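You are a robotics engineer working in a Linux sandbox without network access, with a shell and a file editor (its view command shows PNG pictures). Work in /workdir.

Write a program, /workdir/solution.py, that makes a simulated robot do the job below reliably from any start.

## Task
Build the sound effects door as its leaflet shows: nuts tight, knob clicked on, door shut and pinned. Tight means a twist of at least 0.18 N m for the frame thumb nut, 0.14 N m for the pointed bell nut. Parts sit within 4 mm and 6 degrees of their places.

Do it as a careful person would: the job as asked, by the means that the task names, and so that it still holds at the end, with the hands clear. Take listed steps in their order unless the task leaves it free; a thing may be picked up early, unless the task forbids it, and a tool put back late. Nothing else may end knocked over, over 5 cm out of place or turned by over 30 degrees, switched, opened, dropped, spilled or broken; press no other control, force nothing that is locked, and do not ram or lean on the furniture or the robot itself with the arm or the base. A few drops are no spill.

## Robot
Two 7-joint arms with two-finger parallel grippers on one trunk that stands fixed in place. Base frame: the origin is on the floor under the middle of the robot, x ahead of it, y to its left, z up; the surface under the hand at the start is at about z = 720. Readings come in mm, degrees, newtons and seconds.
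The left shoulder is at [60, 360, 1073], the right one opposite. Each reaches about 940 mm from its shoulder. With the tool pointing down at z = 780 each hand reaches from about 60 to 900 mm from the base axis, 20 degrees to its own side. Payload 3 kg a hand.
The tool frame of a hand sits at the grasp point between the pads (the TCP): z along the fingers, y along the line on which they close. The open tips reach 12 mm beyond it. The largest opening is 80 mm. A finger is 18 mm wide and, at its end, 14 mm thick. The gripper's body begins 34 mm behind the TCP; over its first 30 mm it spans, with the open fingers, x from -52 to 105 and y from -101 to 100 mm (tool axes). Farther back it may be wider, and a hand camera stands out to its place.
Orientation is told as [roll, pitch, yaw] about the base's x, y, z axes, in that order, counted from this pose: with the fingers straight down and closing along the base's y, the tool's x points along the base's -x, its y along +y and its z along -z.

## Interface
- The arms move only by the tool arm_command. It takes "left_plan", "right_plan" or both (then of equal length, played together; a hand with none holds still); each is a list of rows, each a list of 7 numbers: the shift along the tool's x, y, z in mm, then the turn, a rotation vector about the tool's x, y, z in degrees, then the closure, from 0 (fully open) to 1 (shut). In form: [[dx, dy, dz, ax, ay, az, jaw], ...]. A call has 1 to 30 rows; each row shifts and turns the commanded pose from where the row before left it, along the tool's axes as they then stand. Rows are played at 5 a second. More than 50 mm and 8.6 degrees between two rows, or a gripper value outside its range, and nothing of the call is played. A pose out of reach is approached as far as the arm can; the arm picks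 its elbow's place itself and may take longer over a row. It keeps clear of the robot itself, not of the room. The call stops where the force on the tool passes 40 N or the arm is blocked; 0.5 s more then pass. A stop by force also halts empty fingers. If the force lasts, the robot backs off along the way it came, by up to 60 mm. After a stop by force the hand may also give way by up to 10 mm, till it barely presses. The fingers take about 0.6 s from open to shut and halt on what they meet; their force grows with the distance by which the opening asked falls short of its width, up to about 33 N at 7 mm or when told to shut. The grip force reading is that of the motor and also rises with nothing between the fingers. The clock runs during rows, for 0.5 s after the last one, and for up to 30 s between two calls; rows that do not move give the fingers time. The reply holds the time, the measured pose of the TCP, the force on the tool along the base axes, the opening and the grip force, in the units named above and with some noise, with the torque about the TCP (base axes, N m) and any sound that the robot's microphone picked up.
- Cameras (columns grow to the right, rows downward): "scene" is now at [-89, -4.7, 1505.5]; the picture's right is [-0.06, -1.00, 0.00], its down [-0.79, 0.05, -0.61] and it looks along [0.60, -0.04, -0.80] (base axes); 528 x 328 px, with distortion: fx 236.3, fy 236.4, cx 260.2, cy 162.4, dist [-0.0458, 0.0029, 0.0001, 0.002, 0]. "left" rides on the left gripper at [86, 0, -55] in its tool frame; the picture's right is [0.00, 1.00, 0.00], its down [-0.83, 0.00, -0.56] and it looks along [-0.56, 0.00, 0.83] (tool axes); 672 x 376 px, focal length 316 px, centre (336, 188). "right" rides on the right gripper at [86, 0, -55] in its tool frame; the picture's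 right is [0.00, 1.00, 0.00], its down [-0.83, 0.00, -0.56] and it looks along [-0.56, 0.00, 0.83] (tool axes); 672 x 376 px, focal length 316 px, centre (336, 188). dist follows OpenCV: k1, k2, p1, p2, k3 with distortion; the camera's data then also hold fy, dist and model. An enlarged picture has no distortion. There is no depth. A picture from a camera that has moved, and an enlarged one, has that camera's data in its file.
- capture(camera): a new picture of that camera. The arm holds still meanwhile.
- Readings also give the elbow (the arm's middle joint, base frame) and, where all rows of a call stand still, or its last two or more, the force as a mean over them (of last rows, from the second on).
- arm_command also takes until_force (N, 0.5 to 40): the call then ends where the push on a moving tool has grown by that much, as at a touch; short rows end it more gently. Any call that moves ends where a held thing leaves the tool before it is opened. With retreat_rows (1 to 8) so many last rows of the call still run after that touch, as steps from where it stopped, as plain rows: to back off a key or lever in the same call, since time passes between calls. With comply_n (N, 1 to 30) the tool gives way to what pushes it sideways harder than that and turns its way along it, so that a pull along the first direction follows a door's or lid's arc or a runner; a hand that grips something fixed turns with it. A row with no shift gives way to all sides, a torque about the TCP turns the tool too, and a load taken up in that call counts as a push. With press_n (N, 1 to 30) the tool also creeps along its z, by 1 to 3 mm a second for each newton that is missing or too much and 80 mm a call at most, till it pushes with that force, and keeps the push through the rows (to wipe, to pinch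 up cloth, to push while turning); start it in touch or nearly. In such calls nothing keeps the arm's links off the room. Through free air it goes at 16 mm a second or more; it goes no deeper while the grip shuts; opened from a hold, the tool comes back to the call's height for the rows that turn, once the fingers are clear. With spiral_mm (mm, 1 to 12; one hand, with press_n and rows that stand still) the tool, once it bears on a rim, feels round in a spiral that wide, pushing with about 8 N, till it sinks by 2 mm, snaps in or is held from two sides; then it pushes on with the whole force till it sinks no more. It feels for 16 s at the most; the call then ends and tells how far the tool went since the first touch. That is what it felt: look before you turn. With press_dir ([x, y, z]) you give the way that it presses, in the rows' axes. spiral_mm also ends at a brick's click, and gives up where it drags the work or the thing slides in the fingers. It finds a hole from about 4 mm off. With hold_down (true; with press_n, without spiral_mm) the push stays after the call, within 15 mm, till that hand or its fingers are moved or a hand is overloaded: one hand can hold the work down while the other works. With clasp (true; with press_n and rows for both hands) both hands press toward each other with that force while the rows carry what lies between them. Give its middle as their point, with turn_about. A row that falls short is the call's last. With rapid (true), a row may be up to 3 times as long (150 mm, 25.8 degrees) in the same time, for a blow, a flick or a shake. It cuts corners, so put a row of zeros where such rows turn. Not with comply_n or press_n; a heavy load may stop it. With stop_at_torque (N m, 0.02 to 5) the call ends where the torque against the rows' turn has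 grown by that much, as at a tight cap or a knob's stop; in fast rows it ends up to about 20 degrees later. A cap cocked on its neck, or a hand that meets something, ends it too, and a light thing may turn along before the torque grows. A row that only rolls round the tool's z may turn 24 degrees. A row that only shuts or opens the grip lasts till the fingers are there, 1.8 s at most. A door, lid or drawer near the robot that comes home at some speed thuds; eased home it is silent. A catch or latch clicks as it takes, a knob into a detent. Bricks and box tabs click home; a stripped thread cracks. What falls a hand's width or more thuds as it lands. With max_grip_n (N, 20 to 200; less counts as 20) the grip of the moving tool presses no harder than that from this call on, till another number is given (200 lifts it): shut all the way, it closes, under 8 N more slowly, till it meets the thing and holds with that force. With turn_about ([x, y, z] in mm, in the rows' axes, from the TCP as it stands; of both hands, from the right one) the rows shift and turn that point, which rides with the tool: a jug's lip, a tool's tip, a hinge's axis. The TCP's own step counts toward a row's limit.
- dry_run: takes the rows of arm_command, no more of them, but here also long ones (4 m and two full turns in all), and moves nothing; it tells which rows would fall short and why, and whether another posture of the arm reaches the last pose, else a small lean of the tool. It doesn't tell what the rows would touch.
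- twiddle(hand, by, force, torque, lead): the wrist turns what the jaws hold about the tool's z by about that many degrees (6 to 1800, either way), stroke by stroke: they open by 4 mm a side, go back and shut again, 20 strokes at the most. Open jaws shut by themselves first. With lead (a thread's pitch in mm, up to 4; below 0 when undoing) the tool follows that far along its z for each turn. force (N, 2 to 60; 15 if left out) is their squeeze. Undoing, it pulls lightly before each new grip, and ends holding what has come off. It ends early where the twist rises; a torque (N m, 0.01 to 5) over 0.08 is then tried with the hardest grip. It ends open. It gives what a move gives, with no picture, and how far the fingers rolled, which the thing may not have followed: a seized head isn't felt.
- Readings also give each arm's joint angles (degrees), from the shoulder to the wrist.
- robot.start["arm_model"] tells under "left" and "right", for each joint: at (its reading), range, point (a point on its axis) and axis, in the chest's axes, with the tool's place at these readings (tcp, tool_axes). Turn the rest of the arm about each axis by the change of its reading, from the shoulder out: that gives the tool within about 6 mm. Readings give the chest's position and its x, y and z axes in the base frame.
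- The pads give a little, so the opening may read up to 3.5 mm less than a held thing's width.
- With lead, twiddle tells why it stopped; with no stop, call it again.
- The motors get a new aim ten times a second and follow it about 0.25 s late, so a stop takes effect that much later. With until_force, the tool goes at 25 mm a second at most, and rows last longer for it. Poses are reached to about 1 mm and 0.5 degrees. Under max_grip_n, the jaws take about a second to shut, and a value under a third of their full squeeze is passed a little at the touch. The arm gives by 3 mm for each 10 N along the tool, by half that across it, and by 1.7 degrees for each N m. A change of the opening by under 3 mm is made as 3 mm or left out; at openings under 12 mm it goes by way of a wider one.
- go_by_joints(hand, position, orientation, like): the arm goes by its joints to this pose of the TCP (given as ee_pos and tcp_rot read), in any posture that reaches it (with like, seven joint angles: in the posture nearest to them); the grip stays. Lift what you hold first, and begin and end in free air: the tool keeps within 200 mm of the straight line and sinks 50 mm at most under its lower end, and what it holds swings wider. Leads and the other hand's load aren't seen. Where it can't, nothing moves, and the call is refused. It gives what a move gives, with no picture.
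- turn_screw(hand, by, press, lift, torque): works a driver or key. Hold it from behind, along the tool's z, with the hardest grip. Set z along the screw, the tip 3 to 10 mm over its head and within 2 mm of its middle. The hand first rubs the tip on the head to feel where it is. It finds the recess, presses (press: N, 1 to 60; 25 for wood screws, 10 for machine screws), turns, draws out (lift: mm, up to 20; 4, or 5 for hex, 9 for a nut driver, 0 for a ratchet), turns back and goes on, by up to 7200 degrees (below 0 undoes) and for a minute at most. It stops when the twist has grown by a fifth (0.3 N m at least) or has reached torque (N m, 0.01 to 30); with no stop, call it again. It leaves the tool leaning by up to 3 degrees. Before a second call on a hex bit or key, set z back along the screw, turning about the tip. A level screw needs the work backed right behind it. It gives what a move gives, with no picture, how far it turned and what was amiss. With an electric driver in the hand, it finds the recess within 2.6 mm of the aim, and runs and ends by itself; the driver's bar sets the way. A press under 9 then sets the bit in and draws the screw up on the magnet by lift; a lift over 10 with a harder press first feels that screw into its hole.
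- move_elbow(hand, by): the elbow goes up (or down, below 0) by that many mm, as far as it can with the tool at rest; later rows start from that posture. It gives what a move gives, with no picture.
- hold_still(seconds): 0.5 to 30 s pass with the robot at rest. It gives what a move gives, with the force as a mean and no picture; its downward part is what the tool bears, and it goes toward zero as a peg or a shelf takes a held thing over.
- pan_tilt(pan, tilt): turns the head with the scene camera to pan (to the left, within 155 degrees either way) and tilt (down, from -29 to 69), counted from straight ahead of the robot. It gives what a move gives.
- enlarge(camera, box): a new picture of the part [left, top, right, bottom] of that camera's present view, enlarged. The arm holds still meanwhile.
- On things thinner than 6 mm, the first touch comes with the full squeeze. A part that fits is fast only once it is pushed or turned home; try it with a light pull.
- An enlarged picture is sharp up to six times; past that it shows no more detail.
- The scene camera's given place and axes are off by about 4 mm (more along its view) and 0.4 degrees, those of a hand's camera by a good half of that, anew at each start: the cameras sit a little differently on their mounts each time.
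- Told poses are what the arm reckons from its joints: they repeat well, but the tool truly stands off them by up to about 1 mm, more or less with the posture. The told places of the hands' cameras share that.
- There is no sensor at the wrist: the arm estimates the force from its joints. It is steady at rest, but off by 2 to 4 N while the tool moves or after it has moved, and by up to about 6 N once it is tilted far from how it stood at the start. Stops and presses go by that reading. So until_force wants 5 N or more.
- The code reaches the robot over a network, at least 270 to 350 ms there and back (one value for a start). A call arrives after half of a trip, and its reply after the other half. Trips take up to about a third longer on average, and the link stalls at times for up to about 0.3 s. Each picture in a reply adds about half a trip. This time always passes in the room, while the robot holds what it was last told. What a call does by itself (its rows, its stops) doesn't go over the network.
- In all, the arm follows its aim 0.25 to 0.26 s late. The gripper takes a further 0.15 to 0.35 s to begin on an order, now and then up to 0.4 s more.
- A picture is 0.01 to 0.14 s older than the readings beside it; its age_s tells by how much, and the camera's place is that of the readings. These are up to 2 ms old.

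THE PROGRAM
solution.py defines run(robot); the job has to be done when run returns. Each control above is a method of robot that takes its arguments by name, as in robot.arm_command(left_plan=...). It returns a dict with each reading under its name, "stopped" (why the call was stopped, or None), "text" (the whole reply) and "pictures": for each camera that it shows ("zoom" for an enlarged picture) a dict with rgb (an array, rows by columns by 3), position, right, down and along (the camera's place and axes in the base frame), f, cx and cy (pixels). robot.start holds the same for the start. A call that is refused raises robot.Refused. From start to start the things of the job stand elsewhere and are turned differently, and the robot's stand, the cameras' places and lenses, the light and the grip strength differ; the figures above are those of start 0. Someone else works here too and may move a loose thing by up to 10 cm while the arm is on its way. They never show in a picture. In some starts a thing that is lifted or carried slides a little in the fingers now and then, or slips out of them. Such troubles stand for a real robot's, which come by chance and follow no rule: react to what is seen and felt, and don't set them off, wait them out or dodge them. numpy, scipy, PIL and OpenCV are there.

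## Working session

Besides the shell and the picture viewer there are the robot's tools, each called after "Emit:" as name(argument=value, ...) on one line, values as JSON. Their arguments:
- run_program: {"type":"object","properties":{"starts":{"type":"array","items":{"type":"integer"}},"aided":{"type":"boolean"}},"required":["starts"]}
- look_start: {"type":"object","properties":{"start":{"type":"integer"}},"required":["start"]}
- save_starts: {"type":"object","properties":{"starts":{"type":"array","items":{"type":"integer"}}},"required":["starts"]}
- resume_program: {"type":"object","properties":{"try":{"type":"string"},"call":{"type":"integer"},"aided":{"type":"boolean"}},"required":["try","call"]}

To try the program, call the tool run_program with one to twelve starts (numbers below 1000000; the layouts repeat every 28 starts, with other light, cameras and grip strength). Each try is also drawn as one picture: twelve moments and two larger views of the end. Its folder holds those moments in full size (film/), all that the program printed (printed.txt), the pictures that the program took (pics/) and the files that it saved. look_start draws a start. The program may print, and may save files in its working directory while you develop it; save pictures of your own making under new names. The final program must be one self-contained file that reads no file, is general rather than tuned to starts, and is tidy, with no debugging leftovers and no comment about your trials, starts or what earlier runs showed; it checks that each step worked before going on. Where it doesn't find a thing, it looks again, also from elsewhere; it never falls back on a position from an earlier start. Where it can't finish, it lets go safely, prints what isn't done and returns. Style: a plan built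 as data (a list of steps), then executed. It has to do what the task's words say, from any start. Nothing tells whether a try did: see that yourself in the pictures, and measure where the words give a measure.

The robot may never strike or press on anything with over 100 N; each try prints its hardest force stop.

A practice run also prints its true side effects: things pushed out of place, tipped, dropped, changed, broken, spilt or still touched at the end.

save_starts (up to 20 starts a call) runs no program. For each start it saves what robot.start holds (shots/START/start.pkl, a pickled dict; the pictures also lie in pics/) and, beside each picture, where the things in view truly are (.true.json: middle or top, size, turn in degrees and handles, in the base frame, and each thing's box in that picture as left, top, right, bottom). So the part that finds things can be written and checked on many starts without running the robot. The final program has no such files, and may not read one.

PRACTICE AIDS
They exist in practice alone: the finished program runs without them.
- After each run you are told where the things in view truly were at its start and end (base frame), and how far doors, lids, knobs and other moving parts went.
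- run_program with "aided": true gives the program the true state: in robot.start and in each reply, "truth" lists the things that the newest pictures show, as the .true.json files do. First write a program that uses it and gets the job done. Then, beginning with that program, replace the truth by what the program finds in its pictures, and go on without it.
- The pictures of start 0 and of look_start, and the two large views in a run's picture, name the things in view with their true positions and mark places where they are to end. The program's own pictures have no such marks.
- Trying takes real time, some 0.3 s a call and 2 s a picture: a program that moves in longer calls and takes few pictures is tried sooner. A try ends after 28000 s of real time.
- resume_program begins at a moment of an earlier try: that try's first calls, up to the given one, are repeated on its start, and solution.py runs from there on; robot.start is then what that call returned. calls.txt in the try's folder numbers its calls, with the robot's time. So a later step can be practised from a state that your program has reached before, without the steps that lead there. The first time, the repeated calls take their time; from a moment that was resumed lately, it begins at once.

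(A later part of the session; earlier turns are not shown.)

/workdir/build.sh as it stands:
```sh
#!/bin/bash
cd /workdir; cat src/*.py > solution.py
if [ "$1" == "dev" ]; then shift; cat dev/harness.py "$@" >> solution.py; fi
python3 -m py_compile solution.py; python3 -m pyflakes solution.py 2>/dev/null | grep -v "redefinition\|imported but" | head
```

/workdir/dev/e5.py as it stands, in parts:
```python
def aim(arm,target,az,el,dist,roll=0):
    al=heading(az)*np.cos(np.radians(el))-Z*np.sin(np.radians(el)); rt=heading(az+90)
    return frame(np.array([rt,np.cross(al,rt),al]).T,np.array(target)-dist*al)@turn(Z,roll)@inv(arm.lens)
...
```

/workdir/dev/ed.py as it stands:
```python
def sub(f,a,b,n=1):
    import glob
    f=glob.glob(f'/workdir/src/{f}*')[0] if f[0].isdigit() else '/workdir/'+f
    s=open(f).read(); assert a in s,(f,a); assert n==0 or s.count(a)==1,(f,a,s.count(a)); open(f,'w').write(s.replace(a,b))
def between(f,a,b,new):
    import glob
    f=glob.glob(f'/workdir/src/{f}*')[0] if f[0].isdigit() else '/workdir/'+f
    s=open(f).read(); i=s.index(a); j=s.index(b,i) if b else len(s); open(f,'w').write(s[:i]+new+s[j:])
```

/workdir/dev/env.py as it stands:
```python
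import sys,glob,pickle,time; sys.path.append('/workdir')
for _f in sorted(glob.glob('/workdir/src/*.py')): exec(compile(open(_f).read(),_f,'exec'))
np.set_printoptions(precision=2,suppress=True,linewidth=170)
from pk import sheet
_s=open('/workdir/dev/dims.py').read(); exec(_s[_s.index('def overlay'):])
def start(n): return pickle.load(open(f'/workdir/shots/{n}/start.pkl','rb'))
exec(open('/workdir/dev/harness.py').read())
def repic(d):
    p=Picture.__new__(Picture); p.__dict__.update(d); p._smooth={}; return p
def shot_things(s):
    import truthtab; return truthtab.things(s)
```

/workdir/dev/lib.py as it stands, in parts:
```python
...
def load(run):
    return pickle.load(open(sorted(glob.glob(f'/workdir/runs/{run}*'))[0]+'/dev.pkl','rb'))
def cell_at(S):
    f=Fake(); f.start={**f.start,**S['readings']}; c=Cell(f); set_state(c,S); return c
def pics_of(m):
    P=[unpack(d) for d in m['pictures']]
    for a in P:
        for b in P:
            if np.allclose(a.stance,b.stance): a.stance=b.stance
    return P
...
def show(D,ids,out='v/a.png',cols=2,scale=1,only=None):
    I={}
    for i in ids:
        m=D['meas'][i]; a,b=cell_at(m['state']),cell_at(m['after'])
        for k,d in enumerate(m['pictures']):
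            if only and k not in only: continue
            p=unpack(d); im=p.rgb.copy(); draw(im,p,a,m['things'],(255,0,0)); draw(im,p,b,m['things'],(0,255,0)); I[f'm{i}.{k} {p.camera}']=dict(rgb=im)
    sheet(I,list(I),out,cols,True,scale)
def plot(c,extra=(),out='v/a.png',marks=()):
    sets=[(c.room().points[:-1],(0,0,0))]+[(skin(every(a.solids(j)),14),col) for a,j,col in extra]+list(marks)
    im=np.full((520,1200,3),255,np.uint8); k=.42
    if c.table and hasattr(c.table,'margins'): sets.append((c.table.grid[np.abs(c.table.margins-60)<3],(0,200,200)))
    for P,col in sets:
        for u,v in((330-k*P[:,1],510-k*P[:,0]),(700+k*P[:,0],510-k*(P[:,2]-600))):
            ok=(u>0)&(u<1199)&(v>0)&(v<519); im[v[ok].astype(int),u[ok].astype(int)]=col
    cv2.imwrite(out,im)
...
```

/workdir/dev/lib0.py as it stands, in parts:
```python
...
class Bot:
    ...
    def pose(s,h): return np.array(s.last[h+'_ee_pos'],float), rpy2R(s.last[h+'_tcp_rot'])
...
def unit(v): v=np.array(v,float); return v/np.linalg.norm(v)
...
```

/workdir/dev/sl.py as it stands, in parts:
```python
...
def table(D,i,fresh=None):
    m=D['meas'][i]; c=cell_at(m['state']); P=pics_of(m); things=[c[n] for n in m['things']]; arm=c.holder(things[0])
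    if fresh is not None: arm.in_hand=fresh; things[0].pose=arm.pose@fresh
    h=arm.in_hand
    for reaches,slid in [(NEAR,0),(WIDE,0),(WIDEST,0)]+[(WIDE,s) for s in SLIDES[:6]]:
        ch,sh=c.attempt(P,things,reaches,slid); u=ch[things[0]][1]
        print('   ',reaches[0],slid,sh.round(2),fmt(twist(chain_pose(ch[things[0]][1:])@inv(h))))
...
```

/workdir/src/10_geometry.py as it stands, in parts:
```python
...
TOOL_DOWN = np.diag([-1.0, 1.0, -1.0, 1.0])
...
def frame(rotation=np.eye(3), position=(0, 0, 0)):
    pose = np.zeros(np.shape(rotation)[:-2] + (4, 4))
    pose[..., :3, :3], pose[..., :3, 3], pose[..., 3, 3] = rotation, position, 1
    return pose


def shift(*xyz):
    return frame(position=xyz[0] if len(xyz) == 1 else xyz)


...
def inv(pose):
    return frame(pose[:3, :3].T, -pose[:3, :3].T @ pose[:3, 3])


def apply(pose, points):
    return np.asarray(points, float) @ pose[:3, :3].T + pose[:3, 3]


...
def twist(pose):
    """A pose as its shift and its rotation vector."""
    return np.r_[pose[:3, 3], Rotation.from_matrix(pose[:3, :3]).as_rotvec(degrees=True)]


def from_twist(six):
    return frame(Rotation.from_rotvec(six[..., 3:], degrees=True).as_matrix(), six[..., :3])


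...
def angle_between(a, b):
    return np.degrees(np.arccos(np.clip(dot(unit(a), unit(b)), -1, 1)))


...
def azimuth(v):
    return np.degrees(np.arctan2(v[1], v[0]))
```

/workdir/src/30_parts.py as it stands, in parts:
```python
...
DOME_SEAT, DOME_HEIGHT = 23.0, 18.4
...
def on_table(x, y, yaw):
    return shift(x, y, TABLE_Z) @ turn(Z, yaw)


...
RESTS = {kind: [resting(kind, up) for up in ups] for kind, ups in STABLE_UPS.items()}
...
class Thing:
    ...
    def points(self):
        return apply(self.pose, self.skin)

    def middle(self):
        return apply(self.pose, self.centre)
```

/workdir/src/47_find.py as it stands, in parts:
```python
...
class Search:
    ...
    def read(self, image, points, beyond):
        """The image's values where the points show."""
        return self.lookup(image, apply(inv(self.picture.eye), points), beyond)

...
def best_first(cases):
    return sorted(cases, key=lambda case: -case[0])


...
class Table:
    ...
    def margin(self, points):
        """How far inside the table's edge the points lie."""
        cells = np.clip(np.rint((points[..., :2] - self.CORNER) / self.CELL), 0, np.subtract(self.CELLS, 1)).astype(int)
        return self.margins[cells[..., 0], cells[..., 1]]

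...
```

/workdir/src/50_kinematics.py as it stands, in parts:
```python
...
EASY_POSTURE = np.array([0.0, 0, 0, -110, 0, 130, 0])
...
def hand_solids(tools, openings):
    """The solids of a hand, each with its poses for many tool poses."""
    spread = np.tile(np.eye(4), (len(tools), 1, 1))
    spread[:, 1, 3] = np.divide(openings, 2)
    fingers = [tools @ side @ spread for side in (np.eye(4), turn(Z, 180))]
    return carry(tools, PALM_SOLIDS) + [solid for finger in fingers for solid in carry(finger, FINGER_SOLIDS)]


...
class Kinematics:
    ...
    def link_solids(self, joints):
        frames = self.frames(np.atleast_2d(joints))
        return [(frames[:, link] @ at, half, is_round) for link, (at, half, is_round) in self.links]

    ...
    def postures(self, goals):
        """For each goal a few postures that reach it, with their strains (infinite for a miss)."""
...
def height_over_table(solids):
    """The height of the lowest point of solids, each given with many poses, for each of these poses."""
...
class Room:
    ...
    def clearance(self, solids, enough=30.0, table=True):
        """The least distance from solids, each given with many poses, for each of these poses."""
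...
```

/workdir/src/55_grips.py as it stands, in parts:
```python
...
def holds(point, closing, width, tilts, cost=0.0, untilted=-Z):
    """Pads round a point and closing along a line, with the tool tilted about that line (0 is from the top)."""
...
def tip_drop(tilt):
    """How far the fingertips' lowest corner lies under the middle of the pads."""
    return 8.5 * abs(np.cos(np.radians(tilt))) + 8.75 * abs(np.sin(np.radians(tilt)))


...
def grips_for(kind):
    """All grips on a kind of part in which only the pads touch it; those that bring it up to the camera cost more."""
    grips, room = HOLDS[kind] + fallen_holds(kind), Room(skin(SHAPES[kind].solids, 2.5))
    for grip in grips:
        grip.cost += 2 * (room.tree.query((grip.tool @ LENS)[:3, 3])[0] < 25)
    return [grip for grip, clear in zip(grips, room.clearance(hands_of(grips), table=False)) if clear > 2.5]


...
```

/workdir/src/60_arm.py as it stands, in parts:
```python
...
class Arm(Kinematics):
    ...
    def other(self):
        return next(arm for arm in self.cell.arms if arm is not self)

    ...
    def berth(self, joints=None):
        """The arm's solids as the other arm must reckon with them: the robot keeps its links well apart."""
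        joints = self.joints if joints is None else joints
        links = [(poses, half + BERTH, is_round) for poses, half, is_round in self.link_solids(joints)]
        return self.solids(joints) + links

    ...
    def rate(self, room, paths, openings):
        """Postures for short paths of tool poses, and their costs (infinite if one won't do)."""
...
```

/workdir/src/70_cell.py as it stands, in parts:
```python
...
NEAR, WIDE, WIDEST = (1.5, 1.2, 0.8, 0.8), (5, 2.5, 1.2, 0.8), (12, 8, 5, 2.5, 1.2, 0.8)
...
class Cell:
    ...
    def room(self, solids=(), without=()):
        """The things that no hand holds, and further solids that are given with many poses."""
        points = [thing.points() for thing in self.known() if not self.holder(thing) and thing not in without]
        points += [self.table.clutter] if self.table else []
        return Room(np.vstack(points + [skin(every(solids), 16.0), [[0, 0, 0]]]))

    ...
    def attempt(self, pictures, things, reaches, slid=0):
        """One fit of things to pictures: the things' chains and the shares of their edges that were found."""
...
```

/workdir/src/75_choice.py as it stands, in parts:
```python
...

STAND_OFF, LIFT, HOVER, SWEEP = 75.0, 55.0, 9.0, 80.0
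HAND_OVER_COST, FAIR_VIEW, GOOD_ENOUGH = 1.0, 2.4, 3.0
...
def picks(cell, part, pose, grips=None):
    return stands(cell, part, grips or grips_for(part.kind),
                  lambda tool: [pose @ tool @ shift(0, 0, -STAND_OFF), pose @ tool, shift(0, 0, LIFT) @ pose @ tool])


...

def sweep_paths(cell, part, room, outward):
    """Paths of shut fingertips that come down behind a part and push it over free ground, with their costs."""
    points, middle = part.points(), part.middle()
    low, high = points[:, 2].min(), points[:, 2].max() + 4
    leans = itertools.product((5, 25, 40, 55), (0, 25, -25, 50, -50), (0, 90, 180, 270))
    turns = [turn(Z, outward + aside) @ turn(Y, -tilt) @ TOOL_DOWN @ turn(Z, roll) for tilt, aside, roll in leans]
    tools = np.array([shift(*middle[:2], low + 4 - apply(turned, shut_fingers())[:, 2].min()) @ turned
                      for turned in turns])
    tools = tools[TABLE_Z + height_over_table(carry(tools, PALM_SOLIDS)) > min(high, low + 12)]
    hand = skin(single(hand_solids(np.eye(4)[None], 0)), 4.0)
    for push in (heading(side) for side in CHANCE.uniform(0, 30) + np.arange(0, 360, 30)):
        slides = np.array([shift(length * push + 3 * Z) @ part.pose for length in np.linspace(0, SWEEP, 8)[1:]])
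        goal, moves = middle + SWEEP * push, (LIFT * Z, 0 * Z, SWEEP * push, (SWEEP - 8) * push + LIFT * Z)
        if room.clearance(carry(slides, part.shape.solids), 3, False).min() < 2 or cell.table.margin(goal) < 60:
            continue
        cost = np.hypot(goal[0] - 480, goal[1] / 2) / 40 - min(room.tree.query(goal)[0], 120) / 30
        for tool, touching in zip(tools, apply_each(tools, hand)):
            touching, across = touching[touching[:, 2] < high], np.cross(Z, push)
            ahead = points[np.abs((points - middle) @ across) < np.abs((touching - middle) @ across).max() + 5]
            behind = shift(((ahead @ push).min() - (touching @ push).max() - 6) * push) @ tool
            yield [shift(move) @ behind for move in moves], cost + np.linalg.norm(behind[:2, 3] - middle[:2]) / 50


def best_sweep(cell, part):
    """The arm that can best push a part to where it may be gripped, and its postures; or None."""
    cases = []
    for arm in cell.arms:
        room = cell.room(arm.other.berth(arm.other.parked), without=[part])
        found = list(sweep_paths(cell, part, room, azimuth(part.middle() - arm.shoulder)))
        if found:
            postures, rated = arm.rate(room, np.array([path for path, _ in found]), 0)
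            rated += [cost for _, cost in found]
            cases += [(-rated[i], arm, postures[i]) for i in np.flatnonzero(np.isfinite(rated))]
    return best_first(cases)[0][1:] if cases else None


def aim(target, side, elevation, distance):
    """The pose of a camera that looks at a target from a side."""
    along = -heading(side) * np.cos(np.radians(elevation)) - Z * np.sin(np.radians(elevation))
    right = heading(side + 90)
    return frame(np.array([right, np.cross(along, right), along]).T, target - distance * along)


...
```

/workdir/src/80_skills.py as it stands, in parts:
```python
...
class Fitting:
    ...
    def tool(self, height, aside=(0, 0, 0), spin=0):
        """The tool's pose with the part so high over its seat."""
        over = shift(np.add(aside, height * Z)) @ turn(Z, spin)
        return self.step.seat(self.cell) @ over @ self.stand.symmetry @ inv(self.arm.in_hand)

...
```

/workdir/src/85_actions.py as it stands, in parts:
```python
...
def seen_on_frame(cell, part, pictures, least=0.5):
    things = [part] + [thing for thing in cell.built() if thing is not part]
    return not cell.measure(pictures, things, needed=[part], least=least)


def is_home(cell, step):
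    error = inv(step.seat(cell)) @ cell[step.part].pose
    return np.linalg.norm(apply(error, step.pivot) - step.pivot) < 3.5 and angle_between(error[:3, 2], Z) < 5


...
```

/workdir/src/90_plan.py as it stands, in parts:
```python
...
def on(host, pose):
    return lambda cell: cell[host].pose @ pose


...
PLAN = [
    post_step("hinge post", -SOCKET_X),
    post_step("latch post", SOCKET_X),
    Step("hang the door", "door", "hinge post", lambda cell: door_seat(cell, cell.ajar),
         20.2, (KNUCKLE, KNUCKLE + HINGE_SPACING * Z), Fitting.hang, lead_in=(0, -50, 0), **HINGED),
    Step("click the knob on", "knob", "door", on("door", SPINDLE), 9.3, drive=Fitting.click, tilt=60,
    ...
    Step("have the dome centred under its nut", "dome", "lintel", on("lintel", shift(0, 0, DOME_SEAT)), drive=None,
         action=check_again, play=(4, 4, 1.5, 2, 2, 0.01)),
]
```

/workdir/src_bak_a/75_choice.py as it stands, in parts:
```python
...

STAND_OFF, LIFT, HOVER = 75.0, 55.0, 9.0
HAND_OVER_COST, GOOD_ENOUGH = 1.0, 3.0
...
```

```bash
cd /workdir && cat > dev/far2.py <<'E'
exec(open('/workdir/dev/lib.py').read())
S=pickle.load(open('dev/S24.pkl','rb')); c=cell_at(S); pin=c['pin']; pin.rest=RESTS['pin'][0]
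arm=c.arms[0]; room=c.room(arm.other.berth(arm.other.parked),without=[pin])
for yaw in (-43,137):
  pin.pose=on_table(883,133,yaw)@pin.rest; print('yaw',yaw,'head dir',azimuth(pin.pose[:3,2]))
  for g in grips_for('pin'):
    for sym in pin.symmetries:
        t=pin.pose@sym@g.tool; path=np.array([t@shift(0,0,-STAND_OFF),t,shift(0,0,LIFT)@t])
        if height_over_table(hand_solids(path,g.opening)).min()<1.2: continue
        J,St=arm.postures(path); b=St.min(axis=1)
        if b.max()>4: continue
        j=J[range(3),St.argmin(axis=1)]
        print('  tilt %3.0f z %2.0f w %2.0f'%(g.tilt,g.tool[2,3],g.width),'lean %.0f to %.0f'%(angle_between(t[:3,2],-Z),azimuth(t[:3,2])),'strain',b.round(1),'links',room.clearance(arm.link_solids(j),60).round(),'hand',room.clearance(hand_solids(path,g.opening),25,False).round())
E
OMP_NUM_THREADS=1 python3 dev/far2.py
```

```text
yaw -43 head dir 137.0
  tilt  40 z 38 w 14 lean 50 to -43 strain [0.4 0.4 0.3] links [-14. -29.  -7.] hand [18. 16. 25.]
  tilt  50 z 37 w 14 lean 40 to -43 strain [0.4 1.1 1.2] links [-11.  -2.  11.] hand [25. 25. 25.]
  tilt  65 z 36 w 14 lean 25 to -43 strain [0.1 0.3 0.1] links [ 2. -7. 16.] hand [25. 25. 25.]
yaw 137 head dir -43.0
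```

```bash
cd /workdir && cat > dev/far2.py <<'E'
exec(open('/workdir/dev/lib.py').read())
S=pickle.load(open('dev/S24.pkl','rb')); c=cell_at(S); pin=c['pin']; pin.rest=RESTS['pin'][0]
arm=c.arms[0]; room=c.room(arm.other.berth(arm.other.parked),without=[pin])
pin.pose=on_table(883,133,-43)@pin.rest
for tilt in (40,50,57,65,72,80,90):
  for g in holds((tip_drop(90 - tilt) - 4.8, 0, 35), Y, 13.7, [tilt]):
    t=min((pin.pose@sym@g.tool for sym in pin.symmetries),key=lambda t:t[2,2])
    J,St=arm.postures(t[None]); 
    for j,s in zip(J[0],St[0]):
        if s<6:
            cl=[room.clearance([q],60)[0] for q in arm.link_solids(j)]
            print(tilt,'roll',round(t[2,0],1),'s %.1f'%s,j.round(),'links',np.round(cl),'tab %.0f'%height_over_table(hand_solids(t[None],22))[0])
            if tilt==65: keep=j
plot(c,[(arm,keep,B)],marks=[(pin.points(),Rd)])
E
OMP_NUM_THREADS=1 python3 dev/far2.py
```

```text
40 roll -0.8 s 0.6 [  7.  81. -38. -63. -23. 176.  77.] links [ 60.  60.  60. -36.  -2.  -5. -13.  18.] tab -29
40 roll -0.8 s 0.6 [  6.  81. -37. -63. -26. 175.  80.] links [ 60.  60.  60. -33.   0.  -3. -12.  18.] tab -29
40 roll -0.8 s 0.5 [  3.  79. -32. -61. -40. 173.  88.] links [ 60.  60.  60. -31.   8.   4.  -7.  18.] tab -29
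40 roll -0.8 s 0.4 [  1.  78. -29. -60. -47. 172.  92.] links [ 60.  60.  60. -29.  11.   8.  -5.  18.] tab -29
40 roll 0.8 s 0.4 [  1.  78. -30. -60. -45. 172. -89.] links [ 60.  60.  60. -30.  10.   6.  -6.  18.] tab 2
40 roll 0.8 s 0.4 [  1.  78. -29. -60. -46. 172. -89.] links [ 60.  60.  60. -29.  11.   7.  -5.  18.] tab 2
50 roll -0.6 s 0.3 [ -2.  76. -21. -61. -22. 167.  61.] links [ 60.  60.  60. -18.   5.   0.  -0.  31.] tab -11
50 roll -0.6 s 0.3 [ -3.  76. -20. -61. -24. 167.  62.] links [ 60.  60.  60. -17.   6.   1.  -1.  31.] tab -11
50 roll -0.6 s 0.3 [ -3.  76. -19. -60. -25. 166.  63.] links [ 60.  60.  60. -15.   8.   3.  -1.  31.] tab -11
50 roll -0.6 s 0.3 [ -4.  76. -19. -60. -26. 166.  64.] links [ 60.  60.  60. -14.   8.   3.  -2.  31.] tab -11
50 roll 0.6 s 1.1 [ -10.   75.   -9.  -58.  -44.  163. -108.] links [60. 60. 60. -2. 19. 14. -0. 31.] tab 2
50 roll 0.6 s 1.1 [ -10.   75.   -9.  -58.  -44.  163. -108.] links [60. 60. 60. -2. 19. 14. -0. 31.] tab 2
57 roll -0.5 s 0.2 [ -7.  76. -13. -57. -17. 159.  51.] links [ 60.  60.  60. -14.  10.   5.  17.  55.] tab 2
57 roll -0.5 s 0.2 [ -7.  76. -13. -57. -18. 159.  51.] links [ 60.  60.  60. -14.  11.   6.  17.  55.] tab 2
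57 roll -0.5 s 0.2 [ -7.  76. -13. -57. -18. 159.  51.] links [ 60.  60.  60. -14.  11.   6.  17.  55.] tab 2
57 roll -0.5 s 0.2 [ -7.  76. -12. -57. -18. 159.  51.] links [ 60.  60.  60. -14.  11.   6.  17.  55.] tab 2
65 roll -0.4 s 0.3 [-10.  78.  -8. -50. -11. 148.  41.] links [60. 60. 60. -8. 20. 16. 41. 60.] tab 2
65 roll -0.4 s 0.3 [-10.  78.  -7. -50. -11. 148.  41.] links [60. 60. 60. -8. 20. 16. 41. 60.] tab 2
65 roll -0.4 s 0.3 [-10.  78.  -7. -50. -11. 148.  41.] links [60. 60. 60. -7. 20. 16. 41. 60.] tab 2
65 roll -0.4 s 0.3 [-10.  78.  -7. -50. -11. 148.  41.] links [60. 60. 60. -7. 20. 16. 41. 60.] tab 2
72 roll -0.3 s 2.6 [-12.  85.  -5. -33.  -6. 133.  35.] links [60. 60. 50. -6. 34. 31. 60. 60.] tab 2
72 roll -0.3 s 2.6 [-12.  85.  -5. -33.  -6. 133.  35.] links [60. 60. 50. -6. 34. 31. 60. 60.] tab 2
72 roll -0.3 s 2.6 [-12.  85.  -4. -33.  -6. 133.  35.] links [60. 60. 50. -6. 34. 31. 60. 60.] tab 2
72 roll -0.3 s 2.6 [-12.  85.  -4. -33.  -7. 133.  35.] links [60. 60. 50. -6. 34. 31. 60. 60.] tab 2
```

View /workdir/v/a.png

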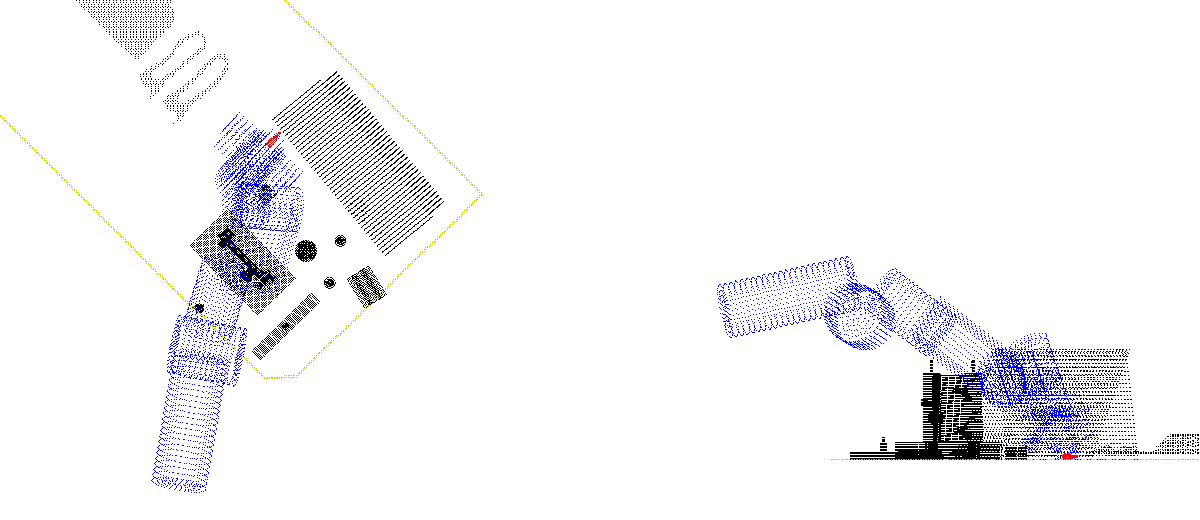

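```bash
cd /workdir && python3 - <<'E'
exec(open('/workdir/dev/ed.py').read())
sub('75','STAND_OFF, LIFT, HOVER, SWEEP = 75.0, 55.0, 9.0, 80.0','STAND_OFF, LIFT, HOVER = 75.0, 55.0, 9.0')
sub('75','def sweep_paths(cell, part, room, outward):','def sweep_paths(cell, part, room, outward, length):')
sub('75','(5, 25, 40, 55), (0, 25, -25, 50, -50), (0, 90, 180, 270))','(5, 20, 30, 40, 50), range(-72, 73, 18), (0, 90, 180, 270))')
sub('75','''[shift(length * push + 3 * Z) @ part.pose for length in np.linspace(0, SWEEP, 8)[1:]])
        goal, moves = middle + SWEEP * push, (LIFT * Z, 0 * Z, SWEEP * push, (SWEEP - 8) * push + LIFT * Z)''','''[shift(gone * push + 3 * Z) @ part.pose for gone in np.linspace(0, length, 8)[1:]])
        goal, moves = middle + length * push, (LIFT * Z, 0 * Z, length * push, (length - 8) * push + LIFT * Z)''')
between('75','    cases = []\n    for arm in cell.arms:\n        room = cell.room(arm.other.berth(arm.other.parked), without=[part])','def aim(','''    for length in (80, 45):
        cases = []
        for arm in cell.arms:
            room = cell.room(arm.other.berth(arm.other.parked), without=[part])
            found = list(sweep_paths(cell, part, room, azimuth(part.middle() - arm.shoulder), length))
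            if found:
                postures, rated = arm.rate(room, np.array([path for path, _ in found]), 0)
                rated += [cost for _, cost in found]
                cases += [(-rated[i], arm, postures[i]) for i in np.flatnonzero(np.isfinite(rated))]
        if cases:
            return best_first(cases)[0][1:]
    return None


''')
E
cat > dev/far3.py <<'E'
exec(open('/workdir/dev/lib.py').read())
S=pickle.load(open('dev/S24.pkl','rb')); c=cell_at(S); pin=c['pin']; pin.rest=RESTS['pin'][0]
def chain(x,y,yaw):
    pin.pose=on_table(x,y,yaw)@pin.rest; out=[]
    for k in range(4):
        if picks(c,pin,pin.pose): return out+['PICK']
        f=best_sweep(c,pin)
        if not f: return out+['NONE']
        T=f[0].tool(f[1]); m=(T[2]-T[1])[:3,3]; pin.pose=shift(m-6*unit(m))@pin.pose; out.append('%s%.0f@%.0f'%(f[0].side[0],np.linalg.norm(m),azimuth(m)))
    return out
t0=time.time(); print(chain(883,133,-43),chain(883,133,137),time.time()-t0)
rng=np.random.default_rng(0); n=0
while n<36:
    x,y=rng.uniform(700,950),rng.uniform(-50,450); yaw=rng.uniform(0,360); pin.pose=on_table(x,y,yaw)@pin.rest
    if c.room(without=[pin]).tree.query(pin.points())[0].min()<3 or apply(inv(c['leaflet'].pose),pin.middle())[1]>-100 and abs(apply(inv(c['leaflet'].pose),pin.middle())[0])<215: continue
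    n+=1; print('(%.0f,%.0f)'%(x,y),*chain(x,y,yaw),end=' | ')
print(time.time()-t0)
E
OMP_NUM_THREADS=1 python3 dev/far3.py
```

```text
['NONE'] ['NONE'] 5.000555992126465
(704,357) PICK | (852,315) PICK | (744,382) PICK | (731,285) PICK | (854,142) NONE | (945,293) NONE | (872,144) NONE | (880,213) NONE | (821,395) PICK | (789,236) NONE | (849,119) NONE | (721,366) PICK | (760,388) PICK | (801,49) PICK | (845,99) l45@46 NONE | (750,421) PICK | (726,265) NONE | (810,427) PICK | (806,260) PICK | (937,180) NONE | (824,215) NONE | (804,317) PICK | (932,434) PICK | (916,441) PICK | (737,436) PICK | (906,190) NONE | (900,412) l80@74 PICK | (835,171) NONE | (710,316) PICK | (707,310) NONE | (889,206) NONE | (717,371) PICK | (772,243) NONE | (902,230) NONE | (803,359) PICK | (848,374) PICK | 73.11932349205017
```

```bash
cd /workdir && cat > dev/far4.py <<'E'
exec(open('/workdir/dev/lib.py').read())
S=pickle.load(open('dev/S24.pkl','rb')); c=cell_at(S); pin=c['pin']; pin.rest=RESTS['pin'][0]
rng=np.random.default_rng(0); n=0; cases=[(883,133,-43)]
while n<36:
    x,y=rng.uniform(700,950),rng.uniform(-50,450); yaw=rng.uniform(0,360); pin.pose=on_table(x,y,yaw)@pin.rest
    if c.room(without=[pin]).tree.query(pin.points())[0].min()<3 or apply(inv(c['leaflet'].pose),pin.middle())[1]>-100 and abs(apply(inv(c['leaflet'].pose),pin.middle())[0])<215: continue
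    n+=1; cases.append((x,y,yaw))
for x,y,yaw in cases:
    pin.pose=on_table(x,y,yaw)@pin.rest; EASY_POSTURE[2]=0
    if picks(c,pin,pin.pose): continue
    out=[]
    for sw in (-120,-70,-35,35,70,120):
        EASY_POSTURE[2]=sw; P=picks(c,pin,pin.pose)
        if P: s=min(P,key=lambda s:s.cost); out.append('%d:%s %.1f j3=%.0f'%(sw,s.arm.side[0],s.cost,s.postures[1][2]))
        elif abs(sw)==70 and best_sweep(c,pin): out.append('%d:sweep'%sw)
    print('(%.0f,%.0f)'%(x,y),*out,sep='  ')
E
OMP_NUM_THREADS=1 python3 dev/far4.py
```

```text
(883,133)
(854,142)  70:sweep
(945,293)
(872,144)  70:sweep
(880,213)  70:sweep
(789,236)  70:sweep
(849,119)  70:sweep
(845,99)  70:sweep
(726,265)
(937,180)
(824,215)  70:l 2.7 j3=40
(906,190)
(900,412)  -120:l 3.0 j3=-56  -70:l 1.6 j3=-29  -35:l 1.9 j3=-15  70:sweep
(835,171)  35:l 1.4 j3=18  70:l 2.0 j3=38
(707,310)  -120:l 2.3 j3=-59  -70:sweep  70:sweep
(889,206)
(772,243)  70:sweep
(902,230)
```

```bash
cd /workdir && cat > dev/carry_stats.py <<'E'
exec(open('/workdir/dev/lib.py').read())
import collections
tot=collections.defaultdict(lambda:np.zeros(6)); im=np.full((3*330,1280,3),255,np.uint8)
for k,d in enumerate(sorted(glob.glob('runs/03[56]_*/dev.pkl'))[:23]):
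    D=pickle.load(open(d,'rb')); L=D['log']; S=D['states']; c=cell_at(S['end']); P=c['plinth'].pose[:3,3]
    marks=sorted((s['n'],l) for l,s in S.items() if l.startswith(('fit','bring'))); R=dict(); pts=[]
    n0=S['fit door']['n']
    for n,name,kw,r in L:
        if name=='arm_command' and n>n0 and R:
            label=[l for m,l in marks if m<n][-1].split(' ',1)[1]
            for h in ('left','right'):
                rows=kw.get(h+'_plan')
                if rows and rows[0][6]==1 and R[h+'_grip_width']>3:
                    T=frame(Rotation.from_euler('xyz',R[h+'_tcp_rot'],degrees=True).as_matrix(),R[h+'_ee_pos'])@TOOL_DOWN
                    for row in rows:
                        T=T@from_twist(np.array(row[:6])); p=T[:3,3]; w=np.linalg.norm(row[:3])
                        far=(p-P)[:2]@unit(P[:2])>90
                        tot[label]+=w*np.array([1,c.table.margin(p)<30,far,p[2]>1000,p[2]>1100,p[2]-720]); pts.append(p)
        R.update(r)
    if k<12:
        ox,oy=160+320*(k%4),325+330*(k//4); sc=.27
        for Q,col in ((c.table.grid[np.abs(c.table.margins-10)<5],(0,200,200)),(c.room().points,(0,0,0)),(np.array(pts),(0,0,255))):
            u,v=(ox-sc*Q[:,1]).astype(int),(oy-sc*Q[:,0]).astype(int); ok=(abs(u-ox)<159)&(v>oy-325)&(v<oy); im[v[ok],u[ok]]=col
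            if col[2]==255 and col[1]==0: im[v[ok],u[ok]+1]=col; im[v[ok]+1,u[ok]]=col
    del D
for l,t in tot.items(): print('%-11s len/run %4.0f off-table %.2f beyond %.2f >280 %.2f >380 %.2f mean h %.0f'%(l,t[0]/23,*(t[1:]/t[0])))
cv2.imwrite('v/a.png',im)
E
OMP_NUM_THREADS=1 python3 dev/carry_stats.py
```

```text
door        len/run  673 off-table 0.00 beyond 0.00 >280 0.23 >380 0.06 mean h 258
knob        len/run  419 off-table 0.01 beyond 0.09 >280 0.02 >380 0.00 mean h 120
pin         len/run  635 off-table 0.00 beyond 0.06 >280 0.04 >380 0.00 mean h 169
lintel      len/run  707 off-table 0.04 beyond 0.00 >280 0.49 >380 0.11 mean h 261
first nut   len/run  559 off-table 0.01 beyond 0.05 >280 0.32 >380 0.01 mean h 215
second nut  len/run  542 off-table 0.00 beyond 0.10 >280 0.30 >380 0.01 mean h 215
dome        len/run  562 off-table 0.00 beyond 0.42 >280 0.40 >380 0.00 mean h 227
bell nut    len/run  680 off-table 0.01 beyond 0.02 >280 0.33 >380 0.00 mean h 208
```

View /workdir/v/a.png

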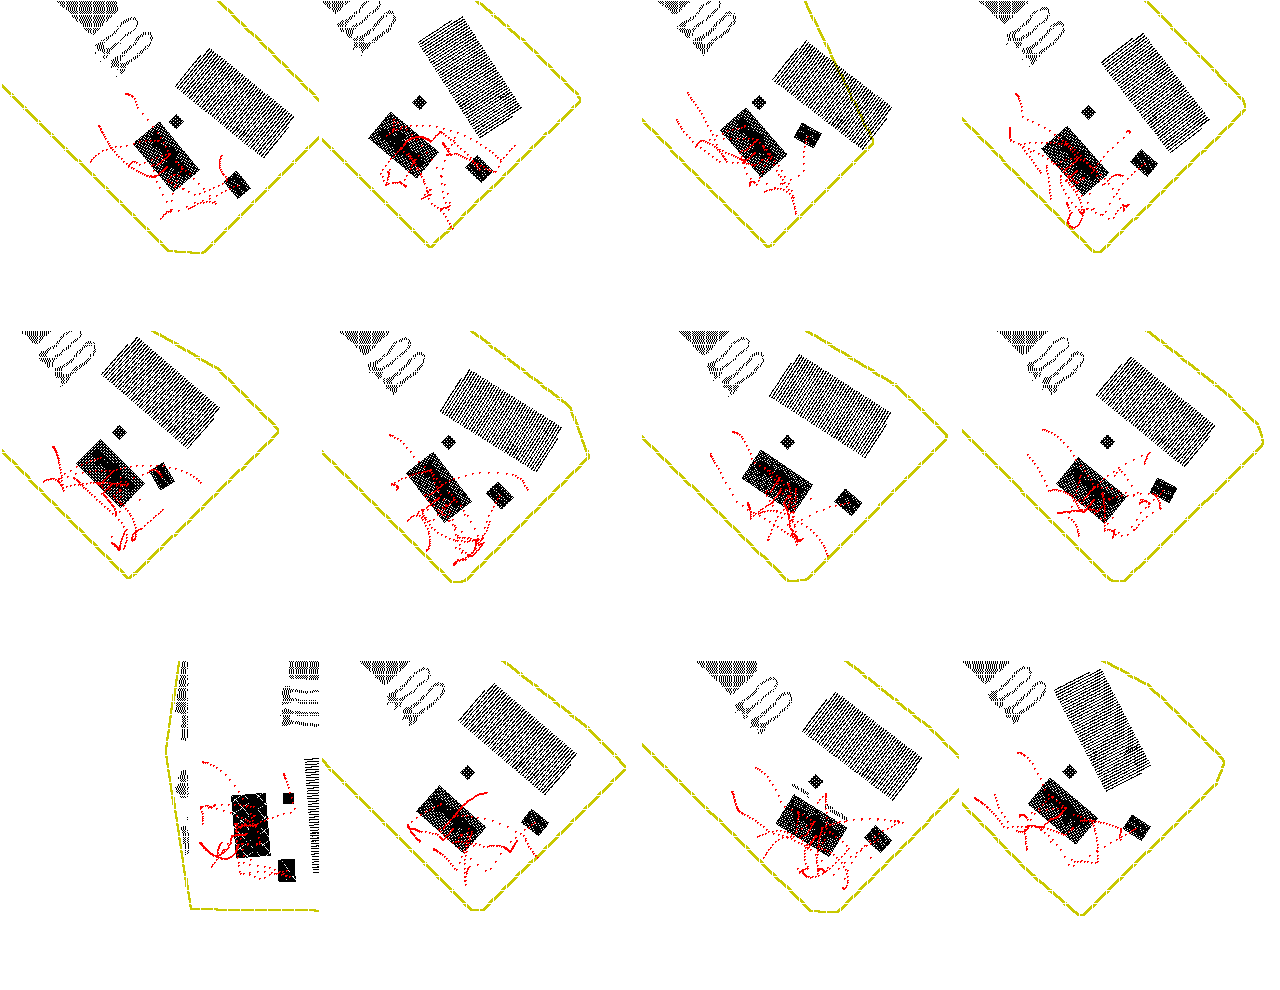

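```bash
cd /workdir && cat > dev/dome_check.py <<'E'
exec(open('/workdir/dev/lib.py').read())
step=PLAN[-1]
for run in ('036_start152','036_start155','035_start143','035_start148'):
    D=load(run); m=D['meas'][-1]; out=[]
    for off in ((0,0),(4.5,3),(-2,-5),(-5,1)):
        c=cell_at(m['after']); c.done=PLAN[:-1]; step.seat=on('lintel',shift(*off,DOME_SEAT)); d=c['dome']; d.pose=step.seat(c); d.fitted_by=step
        P=pics_of(m); P=[p for p in P if p.camera==P[-1].camera]
        seen=seen_on_frame(c,d,P); out.append(f"{off}: seen {seen} home {is_home(c,step)} {twist(inv(step.seat(c))@d.pose)[:5].round(1)}")
    print(run,len(P),*out,sep='\n   ')
E
OMP_NUM_THREADS=1 python3 dev/dome_check.py; grep -n "def hand_view" -A16 src/77_survey.py
```

```text
036_start152
   1
   (0, 0): seen False home True [0. 0. 0. 0. 0.]
   (4.5, 3): seen False home True [0. 0. 0. 0. 0.]
   (-2, -5): seen False home True [0. 0. 0. 0. 0.]
   (-5, 1): seen False home True [0. 0. 0. 0. 0.]
036_start155
   1
   (0, 0): seen False home True [0. 0. 0. 0. 0.]
   (4.5, 3): seen False home True [0. 0. 0. 0. 0.]
   (-2, -5): seen False home True [0. 0. 0. 0. 0.]
   (-5, 1): seen False home True [0. 0. 0. 0. 0.]
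035_start143
   1
   (0, 0): seen False home True [0. 0. 0. 0. 0.]
   (4.5, 3): seen False home True [0. 0. 0. 0. 0.]
   (-2, -5): seen False home True [0. 0. 0. 0. 0.]
   (-5, 1): seen False home True [0. 0. 0. 0. 0.]
035_start148
   1
   (0, 0): seen False home True [0. 0. 0. 0. 0.]
   (4.5, 3): seen False home True [0. 0. 0. 0. 0.]
   (-2, -5): seen False home True [0. 0. 0. 0. 0.]
   (-5, 1): seen False home True [0. 0. 0. 0. 0.]
26:def hand_view(cell, point, distance, elevation, unlike=()):
27-    """A picture of a point by an empty hand, or None; unlike some others, if it can be, in its side and its camera."""
28-    sides = itertools.product(range(0, 360, 30), (elevation, elevation - 15, elevation - 30))
29-    eyes = [aim(point, side, lowered, distance) for side, lowered in sides]
30-    solids = [solid for thing in cell.known() for solid in thing.solids()]
31-    sights = [(point + 35 * unit(eye[:3, 3] - point))[None] for eye in eyes]
32-    costs = [1 + eye[2, 2] + 3 * hidden(sight, eye[:3, 3], solids)[0] + CHANCE.uniform(0, 0.2)
33-             + sum(3 * (eye[:3, 2] @ picture.eye[:3, 2]) ** 4 for picture in unlike)
34-             for eye, sight in zip(eyes, sights)]
35-    cases = []
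36-    for arm in (arm for arm in cell.arms if not arm.load):
37-        posture, cost = viewpoint(cell, arm, eyes, costs, arm.other.berth(arm.other.waiting()))
38-        if posture is not None:
39-            cases.append((-cost - 0.4 * any(picture.camera == arm.side for picture in unlike), arm, posture))
40-    if not cases:
41-        return None
42-    _, arm, posture = best_first(cases)[0]
```

```bash
cd /workdir && cat > dev/dome_check.py <<'E'
exec(open('/workdir/dev/lib.py').read())
step=PLAN[-1]
for run in ('036_start152','036_start155','035_start143','035_start148'):
    D=load(run); m=D['meas'][-1]; out=[dict(zip(m['things'],m['shares'].round(2).tolist()))]
    for cam in (0,-1):
      for off in ((0,0),(4.5,3),(-2,-5),(-5,1)):
        c=cell_at(m['after']); c.done=PLAN[:-1]; step.seat=on('lintel',shift(*off,DOME_SEAT)); d=c['dome']; d.pose=step.seat(c); d.fitted_by=step
        P=pics_of(m); P=[p for p in P if p.camera==P[cam].camera]
        seen=seen_on_frame(c,d,P,0); sh=c.attempt(P,[d],NEAR)[1]; out.append(f"{cam} {len(P)} {off}: share {sh.round(2)} home {is_home(c,step)} {twist(inv(step.seat(c))@d.pose)[:5].round(1)}")
    print(run,*out,sep='\n   ')
    if run=='036_start152': show(D,[-1])
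E
OMP_NUM_THREADS=1 python3 dev/dome_check.py
```

```text
036_start152
   {'bell nut': 0.76, 'plinth': 1.0, 'hinge post': 0.75, 'latch post': 0.8, 'door': 0.79, 'lintel': 0.73, 'dome': 0.95, 'knob': 0.85, 'pin': 0.85, 'first nut': 0.88, 'second nut': 0.99}
   0 2 (0, 0): share [0.95] home True [-0.8  0.   0.9  0.1  1. ]
   0 2 (4.5, 3): share [0.95] home False [-5.3 -3.   1.   0.   1. ]
   0 2 (-2, -5): share [0.95] home False [-0.7  5.   1.  -0.   2.1]
   0 2 (-5, 1): share [0.95] home True [ 2.3 -1.   0.9 -0.1  2.1]
   -1 1 (0, 0): share [0.] home True [-0.  0.  0. -0. -0.]
   -1 1 (4.5, 3): share [0.] home True [-0.  0.  0. -0. -0.]
   -1 1 (-2, -5): share [0.] home True [-0. -0.  0. -0. -0.]
   -1 1 (-5, 1): share [0.] home True [-0. -0. -0. -0. -0.]
036_start155
   {'bell nut': 0.95, 'plinth': 0.99, 'hinge post': 0.8, 'latch post': 0.74, 'door': 0.84, 'lintel': 0.93, 'dome': 0.89, 'knob': 0.83, 'pin': 0.84, 'first nut': 0.97, 'second nut': 0.89}
   0 2 (0, 0): share [0.85] home True [ 0.1 -0.5  0.2  0.1 -0.2]
   0 2 (4.5, 3): share [0.7] home False [-3.9 -2.8  0.6 -6.3  5.4]
   0 2 (-2, -5): share [0.85] home False [ 2.   4.4  0.   0.1 -0.1]
   0 2 (-5, 1): share [0.85] home False [ 5.  -1.5  0.1  0.1 -0.2]
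   -1 1 (0, 0): share [0.] home True [-0.  0. -0.  0. -0.]
   -1 1 (4.5, 3): share [0.] home True [-0.  0. -0.  0. -0.]
   -1 1 (-2, -5): share [0.] home True [-0.  0. -0.  0. -0.]
   -1 1 (-5, 1): share [0.] home True [ 0.  0. -0.  0. -0.]
035_start143
   {'bell nut': 0.88, 'plinth': 0.95, 'hinge post': 0.75, 'latch post': 0.2, 'door': 0.95, 'lintel': 0.81, 'dome': 0.98, 'knob': 0.73, 'pin': 1.0, 'first nut': 0.95, 'second nut': 0.98}
   0 2 (0, 0): share [0.97] home True [ 0.9 -0.4  0.3  0.1 -0.7]
   0 2 (4.5, 3): share [0.98] home False [-3.3 -3.4  0.2  0.1 -0.8]
   0 2 (-2, -5): share [0.97] home False [ 3.   4.6  0.3  0.1 -0.8]
   0 2 (-5, 1): share [0.97] home False [ 5.8 -1.4  0.4  0.1 -0.7]
   -1 1 (0, 0): share [0.] home True [ 0. -0.  0.  0.  0.]
   -1 1 (4.5, 3): share [0.] home True [0. 0. 0. 0. 0.]
   -1 1 (-2, -5): share [0.] home True [-0.  0.  0.  0.  0.]
   -1 1 (-5, 1): share [0.] home True [0. 0. 0. 0. 0.]
035_start148
   {'bell nut': 0.97, 'plinth': 1.0, 'hinge post': 0.73, 'latch post': 0.58, 'door': 0.93, 'lintel': 0.9, 'dome': 0.95, 'knob': 0.81, 'pin': 1.0, 'first nut': 0.97, 'second nut': 0.98}
   0 2 (0, 0): share [0.95] home True [ 0.4  0.2  0.2 -0.7  0.3]
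   0 2 (4.5, 3): share [0.95] home True [-1.9 -2.8  0.3 -0.4 -1.5]
   0 2 (-2, -5): share [0.95] home False [ 4.8  5.1  0.5 -0.2 -1.7]
   0 2 (-5, 1): share [0.68] home False [ 4.8 -0.7  0.3 -4.1 -8.7]
   -1 1 (0, 0): share [0.] home True [ 0.  0. -0.  0. -0.]
   -1 1 (4.5, 3): share [0.] home True [ 0. -0. -0.  0. -0.]
   -1 1 (-2, -5): share [0.] home True [ 0.  0. -0.  0. -0.]
   -1 1 (-5, 1): share [0.] home True [ 0. -0. -0.  0. -0.]
```

View /workdir/v/a.png

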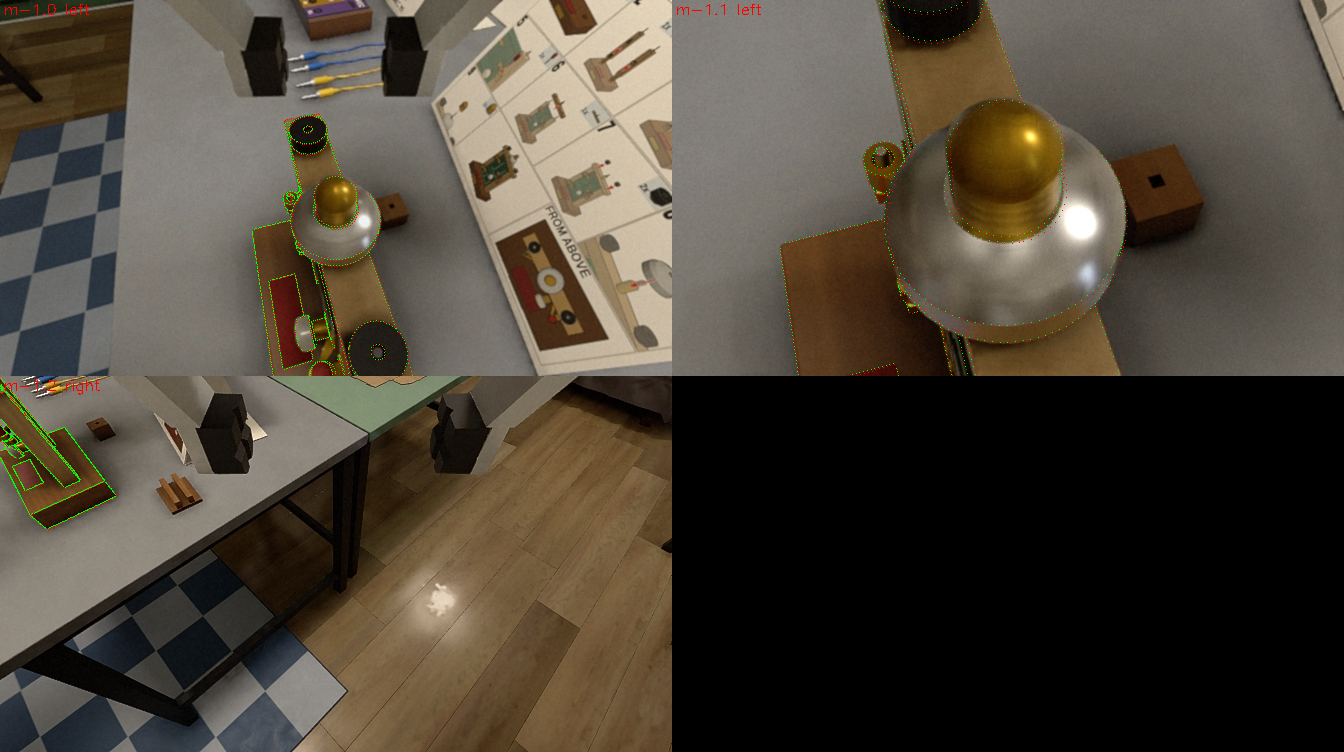

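```bash
cd /workdir && python3 - <<'E'
exec(open('/workdir/dev/ed.py').read())
sub('90','play=(4, 4, 1.5, 2, 2, 0.01)','play=(6, 6, 1.5, 0.7, 0.7, 0.01)')
E
OMP_NUM_THREADS=1 python3 dev/dome_check.py | grep '^   0' | cut -c1-80; ./build.sh dev; awk 'length>120{print FILENAME": "FNR}' src/*.py
```

```text
   0 2 (0, 0): share [0.95] home True [-0.2 -0.   0.9  0.   0.6]
   0 2 (4.5, 3): share [0.95] home False [-5.6 -3.1  1.  -0.   0.8]
   0 2 (-2, -5): share [0.95] home False [ 0.8  4.9  0.8 -0.   0.8]
   0 2 (-5, 1): share [0.95] home False [ 3.7 -1.1  0.7 -0.   0.9]
   0 2 (0, 0): share [0.85] home True [ 0.1 -0.5  0.2  0.1 -0.1]
   0 2 (4.5, 3): share [0.85] home False [-4.2 -3.1  0.3 -0.6  1.5]
   0 2 (-2, -5): share [0.84] home False [ 2.   4.4  0.1  0.1 -0.1]
   0 2 (-5, 1): share [0.85] home False [ 5.1 -1.5  0.1  0.1 -0.1]
   0 2 (0, 0): share [0.98] home True [ 0.9 -0.4  0.2  0.1 -0.5]
   0 2 (4.5, 3): share [0.98] home False [-3.4 -3.4  0.2  0.1 -0.6]
   0 2 (-2, -5): share [0.98] home False [ 2.8  4.6  0.3  0.1 -0.5]
   0 2 (-5, 1): share [0.97] home False [ 6.1 -1.4  0.3  0.1 -0.7]
   0 2 (0, 0): share [0.95] home True [ 0.4  0.2  0.2 -0.6  0.2]
   0 2 (4.5, 3): share [0.95] home False [-3.4 -2.8  0.2 -0.4 -0.5]
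   0 2 (-2, -5): share [0.95] home False [ 3.   5.2  0.2 -0.4 -0.4]
   0 2 (-5, 1): share [0.95] home False [ 5.9 -0.8  0.3 -0.5 -0.4]
```

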